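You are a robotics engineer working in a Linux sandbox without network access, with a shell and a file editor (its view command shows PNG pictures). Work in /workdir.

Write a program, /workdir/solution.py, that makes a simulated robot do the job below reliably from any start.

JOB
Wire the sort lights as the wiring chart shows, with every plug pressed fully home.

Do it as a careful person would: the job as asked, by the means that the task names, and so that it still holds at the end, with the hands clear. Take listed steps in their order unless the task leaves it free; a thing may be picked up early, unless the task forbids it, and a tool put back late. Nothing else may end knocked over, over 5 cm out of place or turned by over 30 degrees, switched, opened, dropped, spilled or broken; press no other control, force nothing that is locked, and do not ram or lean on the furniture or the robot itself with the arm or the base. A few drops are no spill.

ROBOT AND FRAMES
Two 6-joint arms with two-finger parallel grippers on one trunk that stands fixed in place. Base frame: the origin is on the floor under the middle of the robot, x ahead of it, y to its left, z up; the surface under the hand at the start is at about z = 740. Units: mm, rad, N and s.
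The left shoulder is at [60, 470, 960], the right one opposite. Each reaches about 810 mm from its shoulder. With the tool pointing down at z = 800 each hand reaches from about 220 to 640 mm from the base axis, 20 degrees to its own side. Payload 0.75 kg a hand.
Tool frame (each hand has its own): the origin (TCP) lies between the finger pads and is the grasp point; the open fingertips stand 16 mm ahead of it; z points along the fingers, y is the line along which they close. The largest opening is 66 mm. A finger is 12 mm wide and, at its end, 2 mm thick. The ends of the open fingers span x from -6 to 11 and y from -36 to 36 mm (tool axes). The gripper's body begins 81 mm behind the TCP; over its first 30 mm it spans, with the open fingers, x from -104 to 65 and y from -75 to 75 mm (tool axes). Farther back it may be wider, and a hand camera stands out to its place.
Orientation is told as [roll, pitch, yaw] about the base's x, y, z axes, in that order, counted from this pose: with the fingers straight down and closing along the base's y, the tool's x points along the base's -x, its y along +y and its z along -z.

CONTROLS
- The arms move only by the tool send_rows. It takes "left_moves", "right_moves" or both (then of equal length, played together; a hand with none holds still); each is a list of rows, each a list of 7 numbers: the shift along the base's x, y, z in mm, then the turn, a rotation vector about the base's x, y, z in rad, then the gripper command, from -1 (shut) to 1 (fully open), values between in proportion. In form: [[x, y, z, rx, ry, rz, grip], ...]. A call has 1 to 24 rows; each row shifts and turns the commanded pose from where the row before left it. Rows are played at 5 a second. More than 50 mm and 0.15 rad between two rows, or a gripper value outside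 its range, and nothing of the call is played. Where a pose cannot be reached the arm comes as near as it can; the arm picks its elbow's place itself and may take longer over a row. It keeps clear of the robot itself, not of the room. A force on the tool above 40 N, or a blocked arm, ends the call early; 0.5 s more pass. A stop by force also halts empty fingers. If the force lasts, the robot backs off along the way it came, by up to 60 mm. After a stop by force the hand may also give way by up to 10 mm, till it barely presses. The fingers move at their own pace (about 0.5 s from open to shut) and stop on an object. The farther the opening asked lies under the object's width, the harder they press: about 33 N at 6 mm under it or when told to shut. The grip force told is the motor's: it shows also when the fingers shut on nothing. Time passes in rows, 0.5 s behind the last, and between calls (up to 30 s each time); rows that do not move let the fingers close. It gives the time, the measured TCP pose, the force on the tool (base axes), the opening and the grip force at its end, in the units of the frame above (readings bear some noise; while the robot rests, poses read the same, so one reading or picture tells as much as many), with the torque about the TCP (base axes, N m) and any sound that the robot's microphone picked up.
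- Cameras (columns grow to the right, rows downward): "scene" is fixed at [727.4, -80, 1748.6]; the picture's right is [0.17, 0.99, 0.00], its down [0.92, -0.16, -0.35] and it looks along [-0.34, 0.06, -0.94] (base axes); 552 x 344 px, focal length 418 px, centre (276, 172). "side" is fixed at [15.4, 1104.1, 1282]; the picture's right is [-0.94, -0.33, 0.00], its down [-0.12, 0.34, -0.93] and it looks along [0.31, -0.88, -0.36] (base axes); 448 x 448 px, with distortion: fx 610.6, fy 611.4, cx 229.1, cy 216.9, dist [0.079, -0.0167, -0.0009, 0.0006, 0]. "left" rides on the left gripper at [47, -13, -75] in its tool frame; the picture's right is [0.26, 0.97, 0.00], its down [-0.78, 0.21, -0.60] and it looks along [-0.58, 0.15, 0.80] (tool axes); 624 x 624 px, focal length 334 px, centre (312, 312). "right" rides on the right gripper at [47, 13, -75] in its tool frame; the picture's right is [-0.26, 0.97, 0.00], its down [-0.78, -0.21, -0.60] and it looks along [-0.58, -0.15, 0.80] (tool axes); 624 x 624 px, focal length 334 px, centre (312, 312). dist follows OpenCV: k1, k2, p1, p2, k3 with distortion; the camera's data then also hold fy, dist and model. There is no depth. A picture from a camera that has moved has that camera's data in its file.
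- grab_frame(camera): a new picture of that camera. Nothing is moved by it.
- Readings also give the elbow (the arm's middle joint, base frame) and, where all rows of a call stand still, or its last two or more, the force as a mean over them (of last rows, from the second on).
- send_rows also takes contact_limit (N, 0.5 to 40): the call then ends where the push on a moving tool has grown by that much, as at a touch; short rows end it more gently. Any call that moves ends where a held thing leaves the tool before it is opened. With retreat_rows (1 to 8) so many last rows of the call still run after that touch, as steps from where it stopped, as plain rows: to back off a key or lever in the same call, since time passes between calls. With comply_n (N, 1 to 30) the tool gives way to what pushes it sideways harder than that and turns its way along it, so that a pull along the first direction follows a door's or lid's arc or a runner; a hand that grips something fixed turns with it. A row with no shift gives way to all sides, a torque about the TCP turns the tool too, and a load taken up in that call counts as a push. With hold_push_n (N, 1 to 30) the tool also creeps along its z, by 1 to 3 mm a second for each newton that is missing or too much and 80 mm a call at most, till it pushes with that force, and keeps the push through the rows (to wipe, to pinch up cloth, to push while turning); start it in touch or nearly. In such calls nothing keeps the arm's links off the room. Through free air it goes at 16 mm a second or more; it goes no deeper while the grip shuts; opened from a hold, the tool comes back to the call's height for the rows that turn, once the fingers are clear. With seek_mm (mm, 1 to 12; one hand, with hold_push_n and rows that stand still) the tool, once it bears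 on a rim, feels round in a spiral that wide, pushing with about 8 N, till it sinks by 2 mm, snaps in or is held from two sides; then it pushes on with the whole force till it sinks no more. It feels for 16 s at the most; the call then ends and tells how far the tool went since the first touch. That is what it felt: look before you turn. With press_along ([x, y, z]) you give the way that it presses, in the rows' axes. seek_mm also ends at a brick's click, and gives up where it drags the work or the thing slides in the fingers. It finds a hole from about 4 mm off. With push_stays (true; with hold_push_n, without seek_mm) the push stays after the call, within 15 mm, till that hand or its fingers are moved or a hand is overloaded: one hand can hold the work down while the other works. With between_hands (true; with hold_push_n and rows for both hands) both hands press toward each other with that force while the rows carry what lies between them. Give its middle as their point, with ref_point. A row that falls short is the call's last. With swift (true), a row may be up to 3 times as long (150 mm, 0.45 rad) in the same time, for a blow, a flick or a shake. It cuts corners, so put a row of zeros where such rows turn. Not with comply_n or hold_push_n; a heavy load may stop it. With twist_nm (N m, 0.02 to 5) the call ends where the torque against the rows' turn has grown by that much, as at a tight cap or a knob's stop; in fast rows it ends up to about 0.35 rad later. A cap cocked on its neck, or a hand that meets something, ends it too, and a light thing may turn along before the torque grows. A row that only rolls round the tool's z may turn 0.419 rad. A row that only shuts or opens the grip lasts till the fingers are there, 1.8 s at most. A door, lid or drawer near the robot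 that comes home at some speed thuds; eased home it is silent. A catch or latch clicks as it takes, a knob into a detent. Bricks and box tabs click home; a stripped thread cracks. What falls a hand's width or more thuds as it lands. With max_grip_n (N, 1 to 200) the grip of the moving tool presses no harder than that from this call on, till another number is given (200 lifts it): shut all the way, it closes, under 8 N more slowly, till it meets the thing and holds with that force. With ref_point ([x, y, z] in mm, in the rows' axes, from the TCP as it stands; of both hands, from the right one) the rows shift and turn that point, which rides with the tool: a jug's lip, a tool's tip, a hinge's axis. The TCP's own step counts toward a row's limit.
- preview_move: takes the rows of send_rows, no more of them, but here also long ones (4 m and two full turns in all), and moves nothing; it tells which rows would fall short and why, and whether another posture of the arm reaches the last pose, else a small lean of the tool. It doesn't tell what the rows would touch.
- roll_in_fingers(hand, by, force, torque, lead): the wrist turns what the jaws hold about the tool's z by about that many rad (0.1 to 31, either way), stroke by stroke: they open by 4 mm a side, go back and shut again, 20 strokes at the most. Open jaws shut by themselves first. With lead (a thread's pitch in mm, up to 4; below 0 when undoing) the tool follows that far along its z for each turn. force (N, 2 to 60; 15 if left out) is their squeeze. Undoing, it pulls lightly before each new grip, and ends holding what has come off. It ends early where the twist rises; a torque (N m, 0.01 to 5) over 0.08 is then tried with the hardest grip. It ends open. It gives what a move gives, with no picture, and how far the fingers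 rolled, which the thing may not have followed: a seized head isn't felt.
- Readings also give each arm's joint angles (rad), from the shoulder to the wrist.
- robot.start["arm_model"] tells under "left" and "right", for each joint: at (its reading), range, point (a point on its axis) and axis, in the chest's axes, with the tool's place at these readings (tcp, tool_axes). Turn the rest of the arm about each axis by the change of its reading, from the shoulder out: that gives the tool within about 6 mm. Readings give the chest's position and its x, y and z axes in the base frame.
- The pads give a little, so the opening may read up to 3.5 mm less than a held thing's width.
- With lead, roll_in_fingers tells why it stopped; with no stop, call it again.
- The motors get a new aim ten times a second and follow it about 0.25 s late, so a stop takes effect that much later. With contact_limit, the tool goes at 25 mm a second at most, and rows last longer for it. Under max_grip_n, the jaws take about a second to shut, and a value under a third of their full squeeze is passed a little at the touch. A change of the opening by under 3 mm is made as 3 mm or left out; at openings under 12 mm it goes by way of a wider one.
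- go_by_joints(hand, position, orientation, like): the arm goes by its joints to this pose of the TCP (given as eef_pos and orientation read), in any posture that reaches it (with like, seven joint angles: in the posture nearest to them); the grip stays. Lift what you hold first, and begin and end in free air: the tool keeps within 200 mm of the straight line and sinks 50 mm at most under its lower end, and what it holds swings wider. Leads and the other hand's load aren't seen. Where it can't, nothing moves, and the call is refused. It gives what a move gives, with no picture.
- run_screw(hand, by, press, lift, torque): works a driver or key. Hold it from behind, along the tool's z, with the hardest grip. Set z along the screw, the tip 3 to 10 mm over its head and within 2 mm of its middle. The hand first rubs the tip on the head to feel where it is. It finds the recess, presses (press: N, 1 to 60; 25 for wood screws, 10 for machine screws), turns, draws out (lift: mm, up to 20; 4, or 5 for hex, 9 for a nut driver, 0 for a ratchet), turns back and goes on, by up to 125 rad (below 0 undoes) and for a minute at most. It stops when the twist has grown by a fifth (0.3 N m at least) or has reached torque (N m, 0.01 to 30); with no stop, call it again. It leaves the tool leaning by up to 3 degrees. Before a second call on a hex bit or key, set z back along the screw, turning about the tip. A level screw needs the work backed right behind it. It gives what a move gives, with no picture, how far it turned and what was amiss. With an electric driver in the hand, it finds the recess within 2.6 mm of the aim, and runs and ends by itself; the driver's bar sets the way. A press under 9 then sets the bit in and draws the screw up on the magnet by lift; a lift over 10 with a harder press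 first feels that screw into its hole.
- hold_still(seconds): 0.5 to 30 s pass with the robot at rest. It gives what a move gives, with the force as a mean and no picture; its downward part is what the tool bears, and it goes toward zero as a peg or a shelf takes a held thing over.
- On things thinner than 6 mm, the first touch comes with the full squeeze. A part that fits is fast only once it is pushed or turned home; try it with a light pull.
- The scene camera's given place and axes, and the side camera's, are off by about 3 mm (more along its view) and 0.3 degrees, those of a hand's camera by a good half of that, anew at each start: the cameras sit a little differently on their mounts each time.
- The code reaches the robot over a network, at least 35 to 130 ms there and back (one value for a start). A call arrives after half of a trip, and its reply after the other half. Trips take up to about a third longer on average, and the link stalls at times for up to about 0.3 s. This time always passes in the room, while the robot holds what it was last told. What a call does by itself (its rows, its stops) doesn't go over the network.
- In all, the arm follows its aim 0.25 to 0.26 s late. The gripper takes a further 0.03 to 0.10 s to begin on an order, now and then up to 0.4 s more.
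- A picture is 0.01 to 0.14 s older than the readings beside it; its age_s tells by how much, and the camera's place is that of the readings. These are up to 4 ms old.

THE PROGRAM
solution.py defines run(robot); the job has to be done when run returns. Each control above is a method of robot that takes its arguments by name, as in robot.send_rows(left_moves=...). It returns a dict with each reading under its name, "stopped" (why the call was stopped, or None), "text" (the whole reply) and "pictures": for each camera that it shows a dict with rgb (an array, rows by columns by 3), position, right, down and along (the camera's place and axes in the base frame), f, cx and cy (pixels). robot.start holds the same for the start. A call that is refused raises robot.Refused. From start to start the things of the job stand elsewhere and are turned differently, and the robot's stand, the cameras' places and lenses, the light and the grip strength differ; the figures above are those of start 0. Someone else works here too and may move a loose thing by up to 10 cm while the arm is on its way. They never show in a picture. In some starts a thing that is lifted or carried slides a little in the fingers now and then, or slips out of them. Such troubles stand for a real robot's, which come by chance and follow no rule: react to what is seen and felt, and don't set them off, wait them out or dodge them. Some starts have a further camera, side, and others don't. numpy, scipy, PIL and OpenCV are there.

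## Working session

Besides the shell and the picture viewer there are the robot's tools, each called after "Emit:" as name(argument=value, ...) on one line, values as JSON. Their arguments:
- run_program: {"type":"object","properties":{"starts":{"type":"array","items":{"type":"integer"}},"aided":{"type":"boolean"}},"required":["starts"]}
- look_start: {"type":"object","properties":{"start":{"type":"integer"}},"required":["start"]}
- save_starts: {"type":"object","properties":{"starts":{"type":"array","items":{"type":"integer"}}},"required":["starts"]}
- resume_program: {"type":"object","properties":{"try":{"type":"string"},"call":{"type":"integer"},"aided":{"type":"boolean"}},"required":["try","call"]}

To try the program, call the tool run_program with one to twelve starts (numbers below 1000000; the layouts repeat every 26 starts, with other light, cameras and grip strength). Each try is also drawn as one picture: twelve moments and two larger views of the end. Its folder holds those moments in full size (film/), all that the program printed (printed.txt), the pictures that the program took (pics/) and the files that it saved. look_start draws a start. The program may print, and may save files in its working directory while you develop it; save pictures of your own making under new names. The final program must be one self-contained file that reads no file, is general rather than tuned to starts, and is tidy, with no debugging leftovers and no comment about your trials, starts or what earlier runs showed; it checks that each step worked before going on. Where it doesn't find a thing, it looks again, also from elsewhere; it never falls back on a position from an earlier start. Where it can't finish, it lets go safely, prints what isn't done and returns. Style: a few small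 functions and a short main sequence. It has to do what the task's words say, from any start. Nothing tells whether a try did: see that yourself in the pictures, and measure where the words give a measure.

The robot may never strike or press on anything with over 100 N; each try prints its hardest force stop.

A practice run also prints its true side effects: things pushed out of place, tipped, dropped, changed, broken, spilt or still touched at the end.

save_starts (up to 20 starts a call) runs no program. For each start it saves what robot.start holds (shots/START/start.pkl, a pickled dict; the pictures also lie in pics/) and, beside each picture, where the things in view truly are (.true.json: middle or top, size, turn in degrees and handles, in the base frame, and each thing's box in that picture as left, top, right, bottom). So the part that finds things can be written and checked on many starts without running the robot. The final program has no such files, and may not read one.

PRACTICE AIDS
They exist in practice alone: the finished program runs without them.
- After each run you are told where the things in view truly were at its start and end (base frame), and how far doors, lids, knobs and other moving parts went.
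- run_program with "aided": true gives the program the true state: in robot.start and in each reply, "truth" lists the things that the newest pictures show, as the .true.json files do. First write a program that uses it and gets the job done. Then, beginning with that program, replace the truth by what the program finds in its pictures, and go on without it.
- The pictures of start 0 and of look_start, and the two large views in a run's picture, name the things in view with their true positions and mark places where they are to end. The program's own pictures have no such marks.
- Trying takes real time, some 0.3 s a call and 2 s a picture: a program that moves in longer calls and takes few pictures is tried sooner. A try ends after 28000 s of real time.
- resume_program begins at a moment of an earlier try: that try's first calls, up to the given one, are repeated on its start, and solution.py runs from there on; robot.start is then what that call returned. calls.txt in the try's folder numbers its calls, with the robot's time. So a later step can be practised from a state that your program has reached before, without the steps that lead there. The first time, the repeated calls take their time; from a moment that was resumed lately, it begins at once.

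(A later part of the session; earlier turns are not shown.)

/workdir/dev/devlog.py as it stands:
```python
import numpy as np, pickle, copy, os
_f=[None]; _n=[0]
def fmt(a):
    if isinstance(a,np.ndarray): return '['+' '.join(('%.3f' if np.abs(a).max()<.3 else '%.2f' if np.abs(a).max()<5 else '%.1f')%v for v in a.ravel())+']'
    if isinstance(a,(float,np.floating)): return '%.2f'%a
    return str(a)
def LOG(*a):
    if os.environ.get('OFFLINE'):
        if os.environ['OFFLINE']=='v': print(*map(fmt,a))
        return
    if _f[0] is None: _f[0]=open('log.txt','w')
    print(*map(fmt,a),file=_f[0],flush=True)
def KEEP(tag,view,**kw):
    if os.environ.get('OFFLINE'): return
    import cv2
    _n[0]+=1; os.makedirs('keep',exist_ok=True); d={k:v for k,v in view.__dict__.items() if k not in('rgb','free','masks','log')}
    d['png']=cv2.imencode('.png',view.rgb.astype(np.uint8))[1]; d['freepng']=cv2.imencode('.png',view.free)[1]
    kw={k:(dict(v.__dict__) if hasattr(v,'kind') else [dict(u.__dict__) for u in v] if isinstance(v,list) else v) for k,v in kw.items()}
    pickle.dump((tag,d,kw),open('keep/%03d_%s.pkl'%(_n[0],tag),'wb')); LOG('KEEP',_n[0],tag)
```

```bash
cd /workdir && ls dev && wc -l dev/w_*.py && cat dev/build.py && cat dev/w_arm.py
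```

```text
__pycache__
a.png
ba.pkl
base.py
build.py
c0.py
cal.pkl
cal0.py
cal1.py
devlog.py
exp.py
k.py
kin.py
m0.png
m1.png
m2.png
mont.py
ortho.py
plot.py
rowfit0.py
t_col.py
t_row.py
t_spot.py
v.py
w_arm.py
w_eye.py
w_job.py
w_plug.py
  200 dev/w_arm.py
  201 dev/w_eye.py
  388 dev/w_job.py
  184 dev/w_plug.py
  973 total
import sys,re
dev='final' not in sys.argv
out=[]
for f in ('w_arm','w_eye','w_plug','w_job'):
    for l in open(f'/workdir/dev/{f}.py').read().split('\n'):
        if l.startswith('from w_'): continue
        if l.endswith('# DEV') and not dev: continue
        out.append(l)
s='\n'.join(out)
if dev: s="import sys; sys.path.insert(0,'/workdir/dev')\n"+s
s=re.sub(r'\n{4,}','\n\n\n',s).rstrip()+'\n'
open('/workdir/solution.py','w').write(s); print(len(s.split('\n')),'lines')
import cv2
import numpy as np
from scipy.spatial.transform import Rotation

from devlog import *  # DEV
X, Y, Z = np.eye(3)
DOWN = np.diag([-1.0, 1.0, -1.0])
UPPER_ARM, FOREARM, HAND = np.array([59.55, 0.0, 300.0]), 300.0, 199.7
LIMITS = np.array([[-3.05, -1.81, 0.04, -3.05, -1.83, -3.05], [3.05, 1.22, 3.10, 3.05, 2.19, 3.05]])
STIFFNESS = np.array([175, 200, 300, 40, 80, 16.0])
LEAD_LOW = np.array([-0.002, -0.044, -0.012, -0.004, -0.002, -0.005])
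LEAD_HIGH = np.array([0.002, -0.006, 0.003, 0.003, 0.006, 0.003])


def rot(v):
    return cv2.Rodrigues(np.asarray(v, float))[0]


def turn_of(R):
    return Rotation.from_matrix(R).as_rotvec()


def unit(v):
    return v / np.linalg.norm(v)


def tool_axes(yaw=0.0, tilt=0.0, roll=0.0):
    """Fingers down, leant forward by tilt, turned by yaw and rolled about themselves (degrees)."""
    yaw, tilt, roll = np.radians([yaw, tilt, roll])
    return rot(yaw * Z) @ rot(-tilt * Y) @ DOWN @ rot(roll * Z)


def forward(sign, q):
    """Tool place, tool axes and Jacobian of an arm; sign is -1 for the left one."""
    R, at, axes, points = np.eye(3), np.array([60.0, -470.0 * sign, 960.0]), [], []
    for angle, axis, link in zip(q, (sign * Z, Y, Y, sign * Z, Y, sign * Z), (0 * Z, UPPER_ARM, FOREARM * Z, 0 * Z, 0 * Z, HAND * Z)):
        axes.append(R @ axis)
        points.append(at)
        R = R @ rot(axis * angle)
        at = at + R @ link
    return at, R, np.vstack([np.cross(axes, at - np.array(points)).T, np.transpose(axes)])


def inverse(sign, p, R):
    """The two elbow-up postures for a tool pose, or none if it is out of reach."""
    w = p - HAND * R[:, 2] - [60.0, -470.0 * sign, 960.0]
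    upper, reach = np.linalg.norm(UPPER_ARM), np.linalg.norm(w)
    bend = (reach ** 2 - upper ** 2 - FOREARM ** 2) / (2 * upper * FOREARM)
    if abs(bend) > 0.985:
        return []
    bend, slant, heading = np.arccos(bend), np.arctan2(UPPER_ARM[0], UPPER_ARM[2]), np.arctan2(w[1], w[0])
    q2 = np.arctan2(np.hypot(w[0], w[1]), w[2]) - np.arctan2(FOREARM * np.sin(bend), upper + FOREARM * np.cos(bend)) - slant
    M = (rot(heading * Z) @ rot((q2 + bend + slant) * Y)).T @ R
    return [np.array([sign * heading, q2, bend + slant, sign * np.arctan2(k * M[1, 2], k * M[0, 2]),
                      k * np.arccos(np.clip(M[2, 2], -1, 1)), sign * np.arctan2(k * M[2, 1], -k * M[2, 0])]) for k in (1, -1)]


class Trouble(Exception):
    """A step did not work, and has to be made anew."""


class Arm:
    """An arm that is moved in true coordinates; its soft joints are led by what their friction and weight take."""

    def __init__(self, robot, side):
        self.robot, self.side, self.sign = robot, side, -1 if side == 'left' else 1
        self.offsets, self.shift = np.zeros(6), np.zeros(3)
        self.grip, self.aim = 1.0, None
        self.take(robot.start)

    def take(self, reply):
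        self.reply = reply
        self.q = np.delete(reply[self.side + '_joint angles'], 2)
        self.opening = reply[self.side + '_opening']

    def forward(self, q):
        p, R, J = forward(self.sign, q + self.offsets)
        return p + self.shift, R, J

    def pose(self):
        p, R, _ = self.forward(self.q)
        return p + self.reply[self.side + '_eef_pos'] - forward(self.sign, self.q)[0], R

    def postures(self, p, R):
        found = [q - self.offsets for q in inverse(self.sign, p - self.shift, R)]
        return [q for q in found if np.all((q > LIMITS[0] + 0.04) & (q < LIMITS[1] - 0.04))]

    def solve(self, p, R, near):
        found = self.postures(p, R)
        return min(found, key=lambda q: np.abs(q - near).sum()) if found else None

    def straight(self, q, p, R, step=25.0):
        """Postures along a straight line from posture q to a pose; None if the wrist would have to flip."""
        a, A, _ = self.forward(q)
        shift, turn, path = p - a, turn_of(R @ A.T), [q]
        count = int(max(np.linalg.norm(shift) / step, np.linalg.norm(turn) / 0.1)) + 1
        for t in np.arange(1, count + 1) / count:
            path.append(self.solve(a + t * shift, rot(t * turn) @ A, path[-1]))
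            if path[-1] is None or np.abs(path[-1] - path[-2]).max() > 0.6:
                return None
        return path[1:]

    def swing(self, q, goal, hump=0.0):
        """Postures that turn the wrist's joints evenly while the tool goes straight, or over a hump, to the goal."""
        a, b, path = self.forward(q)[0], self.forward(goal)[0], []
        count = int(max(np.linalg.norm(b - a) / 28, np.abs(goal - q).max() / 0.13)) + 1
        for t in np.arange(1, count + 1) / count:
            between = q + t * (goal - q)
            for _ in range(3):
                p, _, J = self.forward(between)
                between[:3] += np.linalg.solve(J[:3, :3].T @ J[:3, :3] + 3000 * np.eye(3), J[:3, :3].T @ (a + t * (b - a) + hump * np.sin(np.pi * t) * Z - p))
                between[2] = max(between[2], 0.5)
            path.append(between)
        return path[:-1] + [goal]

    def jump(self, q):
        aim = q + np.where(q > self.q, LEAD_HIGH, LEAD_LOW)
        p, R, _ = forward(self.sign, aim)
        self.aim = None
        try:
            self.take(self.robot.go_by_joints(hand=self.side, position=p.tolist(), like=np.insert(aim, 2, 0).tolist(),
                                              orientation=Rotation.from_matrix(R @ DOWN).as_euler('xyz').tolist()))
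        except self.robot.Refused as refusal:
            raise Trouble(str(refusal))
        LOG('jump', self.side, self.forward(q)[0], q, self.q - q, self.reply['time_s'])  # DEV
        if self.reply['stopped']:
            raise Trouble(self.reply['stopped'])
        self.aim = aim

    def send(self, rows):
        self.take(self.robot.send_rows(**{self.side + '_moves': [[*map(float, row), self.grip] for row in rows]}))
        if self.reply['stopped']:
            self.aim = None
            raise Trouble(self.reply['stopped'])

    def play(self, aims):
        poses, rows = [forward(self.sign, q) for q in [self.aim, *aims]], []
        for (a, A, _), (b, B, _) in zip(poses, poses[1:]):
            row = np.r_[b - a, turn_of(B @ A.T)]
            parts = int(max(np.linalg.norm(row[:3]) / 49, np.linalg.norm(row[3:]) / 0.148)) + 1
            rows += [row / parts] * parts
        for i in range(0, len(rows), 24):
            self.send(rows[i:i + 24])
        self.aim = aims[-1]

    def follow(self, path):
        aims, lead = [], np.clip(self.aim - self.q, LEAD_LOW, LEAD_HIGH)
        for a, b in zip([self.q, *path], path):
            lead = np.where(b - a > 2e-4, LEAD_HIGH, np.where(b - a < -2e-4, LEAD_LOW, lead))
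            aims.append(b + lead)
        self.play(aims)
        LOG('follow', self.side, len(path), self.forward(path[-1])[0], path[-1], self.q - path[-1], self.reply['time_s'])  # DEV

    def travel(self, path):
        """Go along a path in free air; by the joints, piece by piece, where the wrist is nearly straight."""
        bends = np.array([self.q, *path])[:, 4]
        if self.aim is not None and (bends.min() > 0.25 or bends.max() < -0.25):
            self.follow(path)
        else:
            for piece in np.array_split(np.array(path), len(path) // 7 + 1):
                self.jump(piece[-1])
        if np.abs(self.q - path[-1]).max() > 0.25:
            self.jump(path[-1])

    def line(self, p, R, step=20.0):
        path = self.straight(self.q, p, R, step)
        if path is None:
            raise Trouble('no straight way')
        self.follow(path)

    def set_opening(self, opening):
        self.grip = max(opening / 33.0 - 1.0, -1.0)
        self.send([np.zeros(6)])

    def nudge(self, point, goal, R):
        """One small correction that brings a point (in tool axes) to the goal; only joints with a real need are stirred."""
        a, A = self.pose()
        J, weight = self.forward(self.q)[2], np.array([1, 1, 0.5, 60, 60, 60])
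        J[:3] += np.cross(J[3:].T, A @ point).T
        J, error = J * weight[:, None], np.r_[goal - a - A @ point, turn_of(R @ A.T)] * weight
        need, lead = np.linalg.solve(J.T @ J + 300 * np.eye(6), J.T @ error), self.aim - self.q
        edge = np.where(need > 0, np.clip(lead, LEAD_HIGH - 0.002, LEAD_HIGH + 0.012), np.clip(lead, LEAD_LOW - 0.012, LEAD_LOW + 0.002))
        self.play([np.where(np.abs(need) > [0.0007, 0.002, 0.002, 0.003, 0.002, 0.004], self.q + need + edge, self.aim + 0.5 * need)])

    def settle(self, point, goal, R, within, tries=8):
        for _ in range(tries):
            a, A = self.pose()
            error = a + A @ point - goal
            LOG('  settle', error)  # DEV
            if np.linalg.norm(error[:2]) < within and error[2] < 1.5:
                return
            self.nudge(point, goal + np.clip(error[2], -2, 0) * Z, R)

    def push(self, point, force):
        """Aim the joints so that the hand bears straight down with this force at a point (in tool axes)."""
        _, R, J = self.forward(self.q)
        way = np.linalg.lstsq(J, np.r_[-Z, 0 * Z], rcond=1e-4)[0] * (force > 0)
        edge = (LEAD_LOW + LEAD_HIGH) / 2 + (LEAD_HIGH - LEAD_LOW) / 2 * np.tanh(way / 5e-4)
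        aim = self.q + edge + J.T @ np.r_[-force * Z, np.cross(R @ point, -force * Z)] / 1000 / STIFFNESS
        self.play([(self.aim + aim) / 2, aim])
```

```bash
cd /workdir && cat dev/w_eye.py && cat dev/w_plug.py
```

```text
from w_arm import *
from scipy.ndimage import map_coordinates

BENCH, TOP = 740.0, 782.0
FRONT, BAND, BACK = -30.1, 33.8, 78.0
SLATE = (50, 62, 80)
UNITS = [(229.9, 69.8, SLATE), (139.4, 80.2, SLATE), (0.0, 157.0, SLATE), (-142.8, 87.5, (170, 40, 40)),
         (-240.8, 87.5, (35, 65, 160)), (-338.9, 87.5, (190, 160, 20)), (-436.9, 87.5, (25, 100, 50)), (-525.8, 65.5, SLATE)]
SOCKETS = {'POWER DC': 229.9, 'SCANNER DATA': 139.4, 'CONTROLLER DC': 50.6, 'CONTROLLER DATA': 0.0, 'CONTROLLER OUT': -50.6,
           'A IN': -120.8, 'A OUT': -164.8, 'B IN': -218.8, 'B OUT': -262.8, 'C IN': -316.9, 'C OUT': -360.9,
           'D IN': -414.9, 'D OUT': -458.9, 'BUZZER IN': -525.8}


class View:
    """A picture, the pose of its camera, and the pixels that the fingers leave free."""

    def __init__(self, picture, side=None, opening=66.0):
        self.rgb, self.f = picture['rgb'].astype(np.float32), picture['f']
        self.centre = np.array([picture['cx'], picture['cy']]) - 0.5
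        self.place = np.array(picture['position'], float)
        self.axes = Rotation.from_matrix(np.c_[picture['right'], picture['down'], picture['along']]).as_matrix()
        free = np.ones(self.rgb.shape[:2], np.uint8)
        if side:
            wide = np.array([[(0, 199), (209, 195), (211, 232), (-22, 624), (-22, 624)], [(624, 340), (415, 254), (403, 285), (462, 624), (624, 624)]])
            shut = np.array([[(0, 226), (296, 217), (294, 252), (172, 624), (0, 624)], [(624, 344), (346, 234), (333, 268), (358, 624), (624, 624)]])
            for finger in shut + (wide - shut) * (opening - 16) / 50:
                cv2.fillPoly(free, [finger.astype(np.int32)], 0)
        self.free = free[:, ::-1].copy() if side == 'right' else free

    def project(self, points, change=None):
        place, axes = (self.place, self.axes) if change is None else self.moved(change)
        local = (points - place) @ axes
        return self.centre + self.f * local[..., :2] / np.maximum(local[..., 2:], 1.0)

    def moved(self, change):
        return self.place + change[:3], rot(change[3:]) @ self.axes

    def sample(self, image, pixels):
        return map_coordinates(image, [pixels[..., 1], pixels[..., 0]], order=1, cval=0.0)

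    def from_above(self, image, xs, ys, z):
        """The image laid on a level plane (rows along x, columns along y), and where it is valid."""
        grid = self.project(np.stack([*np.meshgrid(xs, ys, indexing='ij'), np.full((len(xs), len(ys)), z)], -1)).astype(np.float32)
        return cv2.remap(image, grid, None, cv2.INTER_LINEAR), cv2.remap(self.free, grid, None, cv2.INTER_NEAREST) > 0


def socket_outline(name):
    """Points on the edge of a socket and their normals, which point from dark to light."""
    if name.endswith('DC'):
        angle = np.arange(12) * np.pi / 6
        normals = np.c_[np.cos(angle), np.sin(angle), 0 * angle]
        return 3.3 * normals + SOCKETS[name] * Y, normals
    return rectangle(SOCKETS[name] * Y, 5.8 if name.endswith('DATA') else 9.2, 13.2, 4)


def segment(a, b, normal, count):
    share = (np.arange(count)[:, None] + 0.5) / count
    return a * (1 - share) + b * share, np.tile(normal, (count, 1))


def rectangle(middle, deep, wide, count):
    sides = [segment(middle + k * a * u / 2 - (b / 2 - 1) * v, middle + k * a * u / 2 + (b / 2 - 1) * v, k * u, count)
             for k in (1, -1) for a, u, b, v in ((deep, X, wide, Y), (wide, Y, deep, X))]
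    return [np.vstack(part) for part in zip(*sides)]


def row_edges():
    parts = [socket_outline(name) for name in SOCKETS]
    points, normals = rectangle(58.2 * X, 25.1, 80.7, 6)
    parts.append((points, -normals))
    for y, width, _ in UNITS:
        parts.append(segment(BAND * X + (y - width / 2 + 4) * Y, BAND * X + (y + width / 2 - 4) * Y, -X, 14))
        parts.append(segment(FRONT * X + (y - width / 2 + 4) * Y, FRONT * X + (y + width / 2 - 4) * Y, X, 4))
        parts += [segment((FRONT + 4) * X + (y + k * width / 2) * Y, (BAND - 3) * X + (y + k * width / 2) * Y, -k * Y, 4) for k in (1, -1)]
    return [np.vstack(part) for part in zip(*parts)]


def features(rgb):
    """Local contrast and two colour differences, none of which depends much on the light."""
    red, green, blue = np.log(rgb + 12).transpose(2, 0, 1)
    layers = np.dstack([np.minimum(np.minimum(red, green), blue), red - green, (red + green) / 2 - blue]).astype(np.float32)
    return np.clip(layers - cv2.GaussianBlur(layers, (0, 0), 8), -0.5, 0.5)


def match_row(view, xs, ys):
    """How well the row of units fits with the middle of its controller at each of these places (2 mm apart)."""
    pattern = np.full((70, 440, 3), (70, 100, 85), np.float32)
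    for y, width, colour in UNITS:
        columns = slice(round((y - width / 2 + 590) / 2), round((y + width / 2 + 590) / 2))
        pattern[round((FRONT + 44) / 2):, columns][:32], pattern[round((BAND + 44) / 2):round((BACK + 44) / 2), columns] = (160, 165, 175), colour
    for y in SOCKETS.values():
        cv2.circle(pattern, (round((y + 590) / 2), 22), 2, (20, 20, 20), -1)
    seen, valid = view.from_above(view.rgb, np.arange(xs[0] - 44, xs[-1] + 95, 2), np.arange(ys[0] - 590, ys[-1] + 289, 2), TOP)
    seen = features(np.where(valid[..., None], seen, seen[valid].mean(0) if valid.any() else 0)) * valid[..., None]
    return cv2.matchTemplate(seen, features(pattern), cv2.TM_CCORR)


def find_edges(view, image, pixels, normals, span, either_way=False):
    """Where the image rises most steeply along each normal within span pixels, and how steeply."""
    steps = np.arange(-span, span + 0.1, 0.5)
    track = pixels[:, None] + steps[:, None] * normals[:, None]
    values = np.stack([view.sample(layer, track) for layer in np.atleast_3d(image).transpose(2, 0, 1)], -1)
    slope = values[:, 2:] - values[:, :-2]
    slope = np.linalg.norm(slope, axis=2) if either_way else slope[..., 0]
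    best = np.clip(np.argmax(slope * np.exp(-0.7 * (steps[1:-1] / span) ** 2), 1), 1, slope.shape[1] - 2)
    a, b, c = (slope[np.arange(len(best)), best + k] for k in (-1, 0, 1))
    shift = steps[best + 1] + 0.5 * np.clip(0.5 * (a - c) / np.minimum(a - 2 * b + c, -1e-6), -1, 1)
    return shift, np.where(view.sample(view.free, track).min(1) > 0, b, 0.0)


def image_normals(view, points, normals, change=None):
    pixels = view.project(points, change)
    along = view.project(points + np.cross(Z, normals), change) - pixels
    across = along[:, ::-1] * [-1, 1] / (np.linalg.norm(along, axis=1, keepdims=True) + 1e-9)
    return pixels, across * np.sign(np.sum(across * (view.project(points + normals, change) - pixels), 1, keepdims=True))


def slopes(function, x, step):
    base = function(x)
    return base, np.transpose([(function(x + h * e) - base) / h for e, h in zip(np.eye(len(x)), np.broadcast_to(step, len(x)))])


def fit_row(view, points, normals, prior, change):
    """Correct the camera's pose till the edges fit; gives the change, its spread, and how many edges agree of how many."""
    grey = cv2.GaussianBlur(np.log(view.rgb.min(2) + 20), (0, 0), 0.8)
    pixels = view.project(points, change)
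    shown = view.sample(view.free, pixels) > 0
    points, normals, weight = points[shown], normals[shown], np.linalg.inv(prior)
    if len(points) < 30:
        return change, prior, 0, len(points)
    for span in (12, 10, 8, 6, 5, 4, 3, 3):
        pixels, across = image_normals(view, points, normals, change)
        shift, strength = find_edges(view, grey, pixels, across, span)
        _, J = slopes(lambda c: np.sum((view.project(points, c) - pixels) * across, 1), change, [0.1] * 3 + [1e-4] * 3)
        step = np.zeros(6)
        for _ in range(4):
            trust = np.clip(strength / 0.12, 0, 1) ** 2 / (1 + ((shift - J @ step) / (span / 5)) ** 2) / (span / 2.5) ** 2
            spread = np.linalg.inv(J.T @ (J * trust[:, None]) + weight)
            step = spread @ (J.T @ (trust * shift) - weight @ change)
        change = change + step
    return change, spread, int(np.sum((np.abs(shift - J @ step) < 1) & (strength > 0.05))), len(points)


class Survey:
    """Keeps the place of the row and the errors of both arms, refined by every picture that shows the row."""
    ARM_SPREAD = np.r_[np.radians([0.8, 0.5, 0.5, 2, 2, 2]), [1.5] * 3, [1.5] * 3, [0.003] * 3]
    PICTURE_SPREAD = np.r_[[0.8] * 3, [0.004] * 3]

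    def __init__(self, x, y):
        self.state = np.r_[x, y, TOP, 0.0, np.zeros(30)]
        self.spread = np.diag(np.r_[8, 8, 0.5, 0.004, self.ARM_SPREAD, self.ARM_SPREAD] ** 2)
        self.edges = row_edges()

    def errors(self, sign, state=None):
        return (self.state if state is None else state)[4:].reshape(2, -1)[int(sign > 0)]

    def camera(self, state, sign, q, place, axes):
        errors = self.errors(sign, state)
        (a, A, _), (b, B, _) = forward(sign, q), forward(sign, q + errors[:6])
        return b + errors[6:9] + B @ (A.T @ (place - a) + errors[9:12]), B @ rot(errors[12:]) @ A.T @ axes

    def point(self, offset):
        return self.state[:3] + offset @ rot(self.state[3] * Z).T

    def update(self, view, sign, q):
        """Set the view's pose by the kinematics; gives the change of pose that the row asks for, if it is seen well."""
        read = sign, q, view.place, view.axes
        view.place, view.axes = self.camera(self.state, *read)

        def relative(state):
            place, axes = self.camera(state, *read)
            back = rot((self.state[3] - state[3]) * Z)
            return np.r_[self.state[:3] + back @ (place - state[:3]), turn_of(back @ axes @ view.axes.T)]

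        _, H = slopes(relative, self.state, 1e-4)
        prior = H @ self.spread @ H.T + np.diag(self.PICTURE_SPREAD ** 2)
        points, normals = self.point(self.edges[0]), self.edges[1]
        starts = [np.zeros(6)]
        if np.trace(prior[3:, 3:]) > 0.012 ** 2:
            near = np.arange(-30, 31, 2)
            i, j = np.unravel_index(match_row(view, self.state[0] + near, self.state[1] + near).argmax(), (len(near),) * 2)
            starts.append(np.r_[-near[i], -near[j], np.zeros(4)])
        change, spread, agree, shown = max((fit_row(view, points, normals, prior, start) for start in starts), key=lambda fit: fit[2])
        LOG('  row', agree, shown, float(change @ np.linalg.solve(prior, change)), change[:3], np.degrees(change[3:]))  # DEV
        if agree < max(25, 0.4 * shown) or change @ np.linalg.solve(prior, change) > 50:
            return None
        fitted, before = view.moved(change), self.state
        gain = self.spread @ H.T @ np.linalg.inv(prior)
        self.state, self.spread = self.state + gain @ change, self.spread - gain @ (prior - spread) @ gain.T
        view.place, view.axes = self.camera(self.state, *read)
        onward = rot((self.state[3] - before[3]) * Z)
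        return np.r_[self.state[:3] + onward @ (fitted[0] - before[:3]) - view.place, turn_of(onward @ fitted[1] @ view.axes.T)]


def locate_row(pictures):
    """The middle of the controller, from the fixed camera and, less sharply, from the hands' cameras."""
    xs, ys, score = np.arange(420, 660, 2), np.arange(-100, 500, 2), 0
    for name, side, blur in (('scene', None, 3), ('left', 'left', 9), ('right', 'right', 9)):
        score = score + cv2.GaussianBlur(cv2.dilate(match_row(View(pictures[name], side), xs, ys), np.ones((blur, blur))), (0, 0), blur / 2)
    i, j = np.unravel_index(score.argmax(), score.shape)
    return xs[i], ys[j]
from w_eye import *

BODY = {'link': (28.0, 17.0, 14.0), 'scanner': (30.0, 18.0, 13.0), 'power': (30.0, 13.0, 13.0)}
SHELL = {'link': (13.0, 11.7, 8.0), 'scanner': (9.0, 12.0, 4.5), 'power': (10.0, 5.5, 5.5)}
CORNERS = np.array([(a, b, c) for a in (-1, 1) for b in (-1, 1) for c in (-1, 1)], float)


class Plug:
    """The middle of a plug body's front face, and its axes: toward the tip, along its width, along its thickness."""

    def __init__(self, kind, place, axes, score=0.0):
        self.kind, self.place, self.axes, self.score = kind, place, axes, score

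    def at(self, local):
        return self.place + local @ self.axes.T

    def moved(self, change):
        pivot = -BODY[self.kind][0] / 2 * X
        axes = self.axes @ rot(change[3:6])
        return Plug(self.kind, self.at(pivot + change[:3]) - axes @ pivot, axes, self.score)

    def carried(self, p, R):
        return Plug(self.kind, p + R @ self.place, R @ self.axes, self.score)

    def middle(self):
        return self.at(-BODY[self.kind][0] / 2 * X)

    def tip(self):
        return self.at(SHELL[self.kind][0] * X)

    def lowest(self):
        body, shell = np.array(BODY[self.kind]), np.array(SHELL[self.kind])
        return min(self.at((CORNERS - X) * body / 2 - 1.5 * CORNERS)[:, 2].min() - 1.5, self.at((CORNERS + X) * shell / 2 - CORNERS)[:, 2].min() - 1)


def ramp(value, low, high):
    return np.clip((value - low) / (high - low), 0, 1)


def bench_colour(view):
    logs = np.log(view.rgb[view.free > 0] + 6)
    return np.median(logs[(logs[:, 1] - logs[:, 0] > 0.12) & (logs[:, 1] > logs[:, 2] - 0.05)], 0)


def lead_mask(view, kind):
    """How much each pixel looks like a lead of this kind; colours are taken against the bench's green."""
    red, green, blue = (np.log(cv2.GaussianBlur(view.rgb, (0, 0), 0.8) + 6) - view.bench).transpose(2, 0, 1)
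    warm, cold = red - green - 0.23, blue - green - 0.12
    orange = ramp(-cold / np.maximum(warm, 0.05), 0.35, 0.65)
    if kind == 'link':
        mask = ramp(warm, 0.08, 0.32) * orange
    elif kind == 'power':
        mask = ramp(warm, 0.2, 0.55) * (1 - orange)
    else:
        mask = ramp(warm + 0.6 * cold, -0.2, -0.08) * ramp(warm, 0.25, 0.1) * ramp(green, 0.05, -0.2)
    return (mask * view.free).astype(np.float32)


def spot_plugs(view, kind, xs, ys, z=BENCH + 9):
    """Plugs that lie about level: a body of the lead's colour with a cord behind it, and nothing such beside or before it."""
    mask, valid = view.from_above(lead_mask(view, kind) ** 2, xs, ys, z)
    length, width, _ = BODY[kind]
    a, b = np.meshgrid(*[np.arange(-22, 23) * (xs[1] - xs[0])] * 2, indexing='ij')
    angles, scores = np.radians(np.arange(0, 360, 10)), []
    for angle in angles:
        along, aside = a * np.cos(angle) + b * np.sin(angle), np.abs(b * np.cos(angle) - a * np.sin(angle))
        parts = ((1.0, (np.abs(along) < length / 2 - 1) & (aside < width / 2 - 1)),
                 (-0.7, (np.abs(along) < length / 2) & (aside > width / 2 + 3) & (aside < width / 2 + 9)),
                 (-0.35, (along > length / 2 + 3) & (along < length / 2 + 13) & (aside < 4)),
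                 (-0.35, (along < -length / 2 - 4) & (along > -length / 2 - 12) & (aside > 6) & (aside < 11)),
                 (0.35, (along < -length / 2 - 2) & (along > -length / 2 - 18) & (aside < 2.5)))
        scores.append(cv2.filter2D(mask, -1, sum(k * part / part.sum() for k, part in parts).astype(np.float32)))
    best = np.max(scores, 0) * cv2.erode(valid.astype(np.uint8), np.ones((19, 19)))
    found = []
    while best.max() > 0.92 and len(found) < 12:
        i, j = np.unravel_index(best.argmax(), best.shape)
        axes = rot(angles[np.argmax([score[i, j] for score in scores])] * Z)
        found.append(Plug(kind, np.array([xs[i], ys[j], z]) + axes[:, 0] * length / 2, axes, float(best[i, j])))
        for x, y, _ in found[-1].at(np.outer([-10, -length, -length - 12], X)):
            best[np.hypot(*np.meshgrid(xs - x, ys - y, indexing='ij')) < 13] = 0
    return found


def box_outline(view, plug, corners, radius):
    """Points (in the plug's axes) on the outline of a box with rounded edges, with their normals in the picture."""
    pixels = view.project(plug.at(corners))
    hull = cv2.convexHull(pixels.astype(np.float32), returnPoints=False).ravel()
    found = []
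    for i, j in zip(hull, np.roll(hull, 1)):
        along = pixels[j] - pixels[i]
        if np.linalg.norm(along) > 5:
            normal = unit(along[::-1] * [-1, 1])
            normal *= np.sign(normal @ (pixels[i] - pixels.mean(0)))
            found += [(corners[i] + t * (corners[j] - corners[i]), normal, radius) for t in np.linspace(0.06, 0.94, int(np.clip(np.linalg.norm(along) / 4, 3, 14)))]
    return found, pixels[hull].astype(np.float32)


def outline(view, plug):
    """Outline points, normals and radii of body, cord and shell, and which of them belong to the shell."""
    body, shell = np.array(BODY[plug.kind]), np.array(SHELL[plug.kind])
    found, hull = box_outline(view, plug, (CORNERS - X) * body / 2 - 1.6 * CORNERS, 1.6)
    ends = view.project(plug.at(np.array([0 * X, -body[0] * X])))
    normal = unit((ends[1] - ends[0])[::-1] * [-1, 1] + 1e-6)
    others = [(-(body[0] + back) * X, k * normal, radius) for back, radius in ((4, 3.2), (6, 2.9), (11, 2.2), (14, 2.2), (17, 2.2)) for k in (1, -1)]
    if plug.kind == 'power':
        metal = [(ahead * X, k * normal, shell[1] / 2) for ahead in np.linspace(2, 8, 5) for k in (1, -1)]
    else:
        metal = box_outline(view, plug, (CORNERS + X) * (shell - 1.5 * X) / 2 - 0.2 * CORNERS, 0.2)[0]
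        metal = [part for part in metal if abs(part[1] @ normal) > 0.7]
    scale = view.f / np.linalg.norm(plug.place - view.place)
    others, metal = ([part for part in group if cv2.pointPolygonTest(hull, view.project(plug.at(part[0])).tolist(), True) < -1.6 * scale - 2] for group in (others, metal))
    points, normals, radii = map(np.array, zip(*found, *others, *metal))
    return points, normals, radii, np.arange(len(points)) >= len(found) + len(others)


def fit_plug(views, start, doubts):
    """Fit a plug's outline to its pictures. doubts(plug) gives what is known besides, in standard deviations."""
    layers = [(-cv2.GaussianBlur(lead_mask(view, start.kind), (0, 0), 0.7), cv2.GaussianBlur(np.sqrt(view.rgb), (0, 0), 0.7)) for view in views]
    scales = [view.f / np.linalg.norm(start.place - view.place) for view in views]
    x = np.zeros(6 + 2 * len(views))
    for span in (5.0, 4.0, 3.0, 2.0, 1.4, 0.0, 0.0):
        outlines = [outline(view, start.moved(x)) for view in views]

        def edge(x, i):
            points, normals, radii, _ = outlines[i]
            points = start.moved(x).at(points)
            return views[i].project(points) + normals * (radii * views[i].f / np.linalg.norm(points - views[i].place, axis=1))[:, None] + x[6 + 2 * i:8 + 2 * i]

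        targets, trusts, widths = [], [], []
        for i, (view, (mask, colour), scale, (_, normals, _, metal)) in enumerate(zip(views, layers, scales, outlines)):
            shift, strength = find_edges(view, mask, edge(x, i), normals, max(round(span * scale), 3))
            trust = np.clip(strength / 0.15, 0, 1) ** 2 * ~metal
            if not span:
                shift, strength = find_edges(view, colour, edge(x, i), normals, 2.5, True)
                trust = np.clip(strength / 0.5, 0, 1) ** 2
            targets.append(edge(x, i) + shift[:, None] * normals)
            trusts.append(trust)
            widths.append(np.full(len(shift), max(span * scale / 3, 0.6)))
        trust, width = np.concatenate(trusts), np.concatenate(widths)

        def misfit(x):
            sways = [x[6 + 2 * i:8 + 2 * i] / (scale * (1.5 if i < len(views) - 1 else 0.01)) for i, scale in enumerate(scales)]
            return np.concatenate([np.sum((edge(x, i) - targets[i]) * outlines[i][1], 1) for i in range(len(views))] + [doubts(start.moved(x))] + sways)

        miss, J = slopes(misfit, x, 1e-3)
        step = np.zeros(len(x))
        for _ in range(4):
            left = (miss + J @ step)[:len(trust)]
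            weight = np.r_[trust / (1 + (left / width) ** 2) / (1.5 * width) ** 2, np.ones(len(miss) - len(trust))]
            step = -np.linalg.solve(J.T @ (J * weight[:, None]) + np.diag(np.r_[[0.01] * 3, [10] * 3, np.zeros(len(x) - 6)]), J.T @ (weight * miss))
        x = x + step
    plug = start.moved(x)
    plug.score = float(np.mean(np.sqrt(trust) * np.exp(-(left / 0.9) ** 2))) - 0.003 * float(np.sum(np.square(doubts(plug))))
    return plug


def fit_lying(views, seen):
    """The full pose of a plug that rests on the bench, tried from several tilts and rolls."""
    def doubts(plug):
        return [(plug.lowest() - BENCH) / 2.0, plug.axes[2, 0] / 0.3, plug.axes[2, 1] / 0.5]

    level = rot(np.arctan2(seen.axes[1, 0], seen.axes[0, 0]) * Z)
    sight, fits = unit(seen.middle() - views[0].place), []
    for pitch, roll in ((0, 0), (20, 0), (10, 35), (10, -35), (5, 90)):
        start = Plug(seen.kind, 0 * X, level @ rot(np.radians(pitch) * Y) @ rot(np.radians(roll) * X))
        start.place = seen.middle() - start.middle()
        start.place = start.place + sight * (BENCH - start.lowest()) / sight[2]
        fits.append(fit_plug(views, start, doubts))
        LOG('  lying', pitch, roll, fits[-1].score, fits[-1].middle(), describe(fits[-1]))  # DEV
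        if fits[0].score > 0.7 and np.abs(fits[0].axes[2, :2]).max() < 0.1:
            break
    return max(fits, key=lambda plug: plug.score)


def fit_near(view, expected, spread, starts):
    """The pose of a plug that is expected here; spread is in its own axes, starts are changes to try from."""
    def doubts(plug):
        return np.r_[(plug.middle() - expected.middle()) @ expected.axes, turn_of(expected.axes.T @ plug.axes)] / spread

    return max((fit_plug([view], expected.moved(np.array(start, float)), doubts) for start in starts), key=lambda plug: plug.score)


def describe(plug):  # DEV
    return np.degrees([np.arctan2(plug.axes[1, 0], plug.axes[0, 0]), -np.arcsin(plug.axes[2, 0]), np.arctan2(plug.axes[2, 1], plug.axes[2, 2])])  # DEV
```

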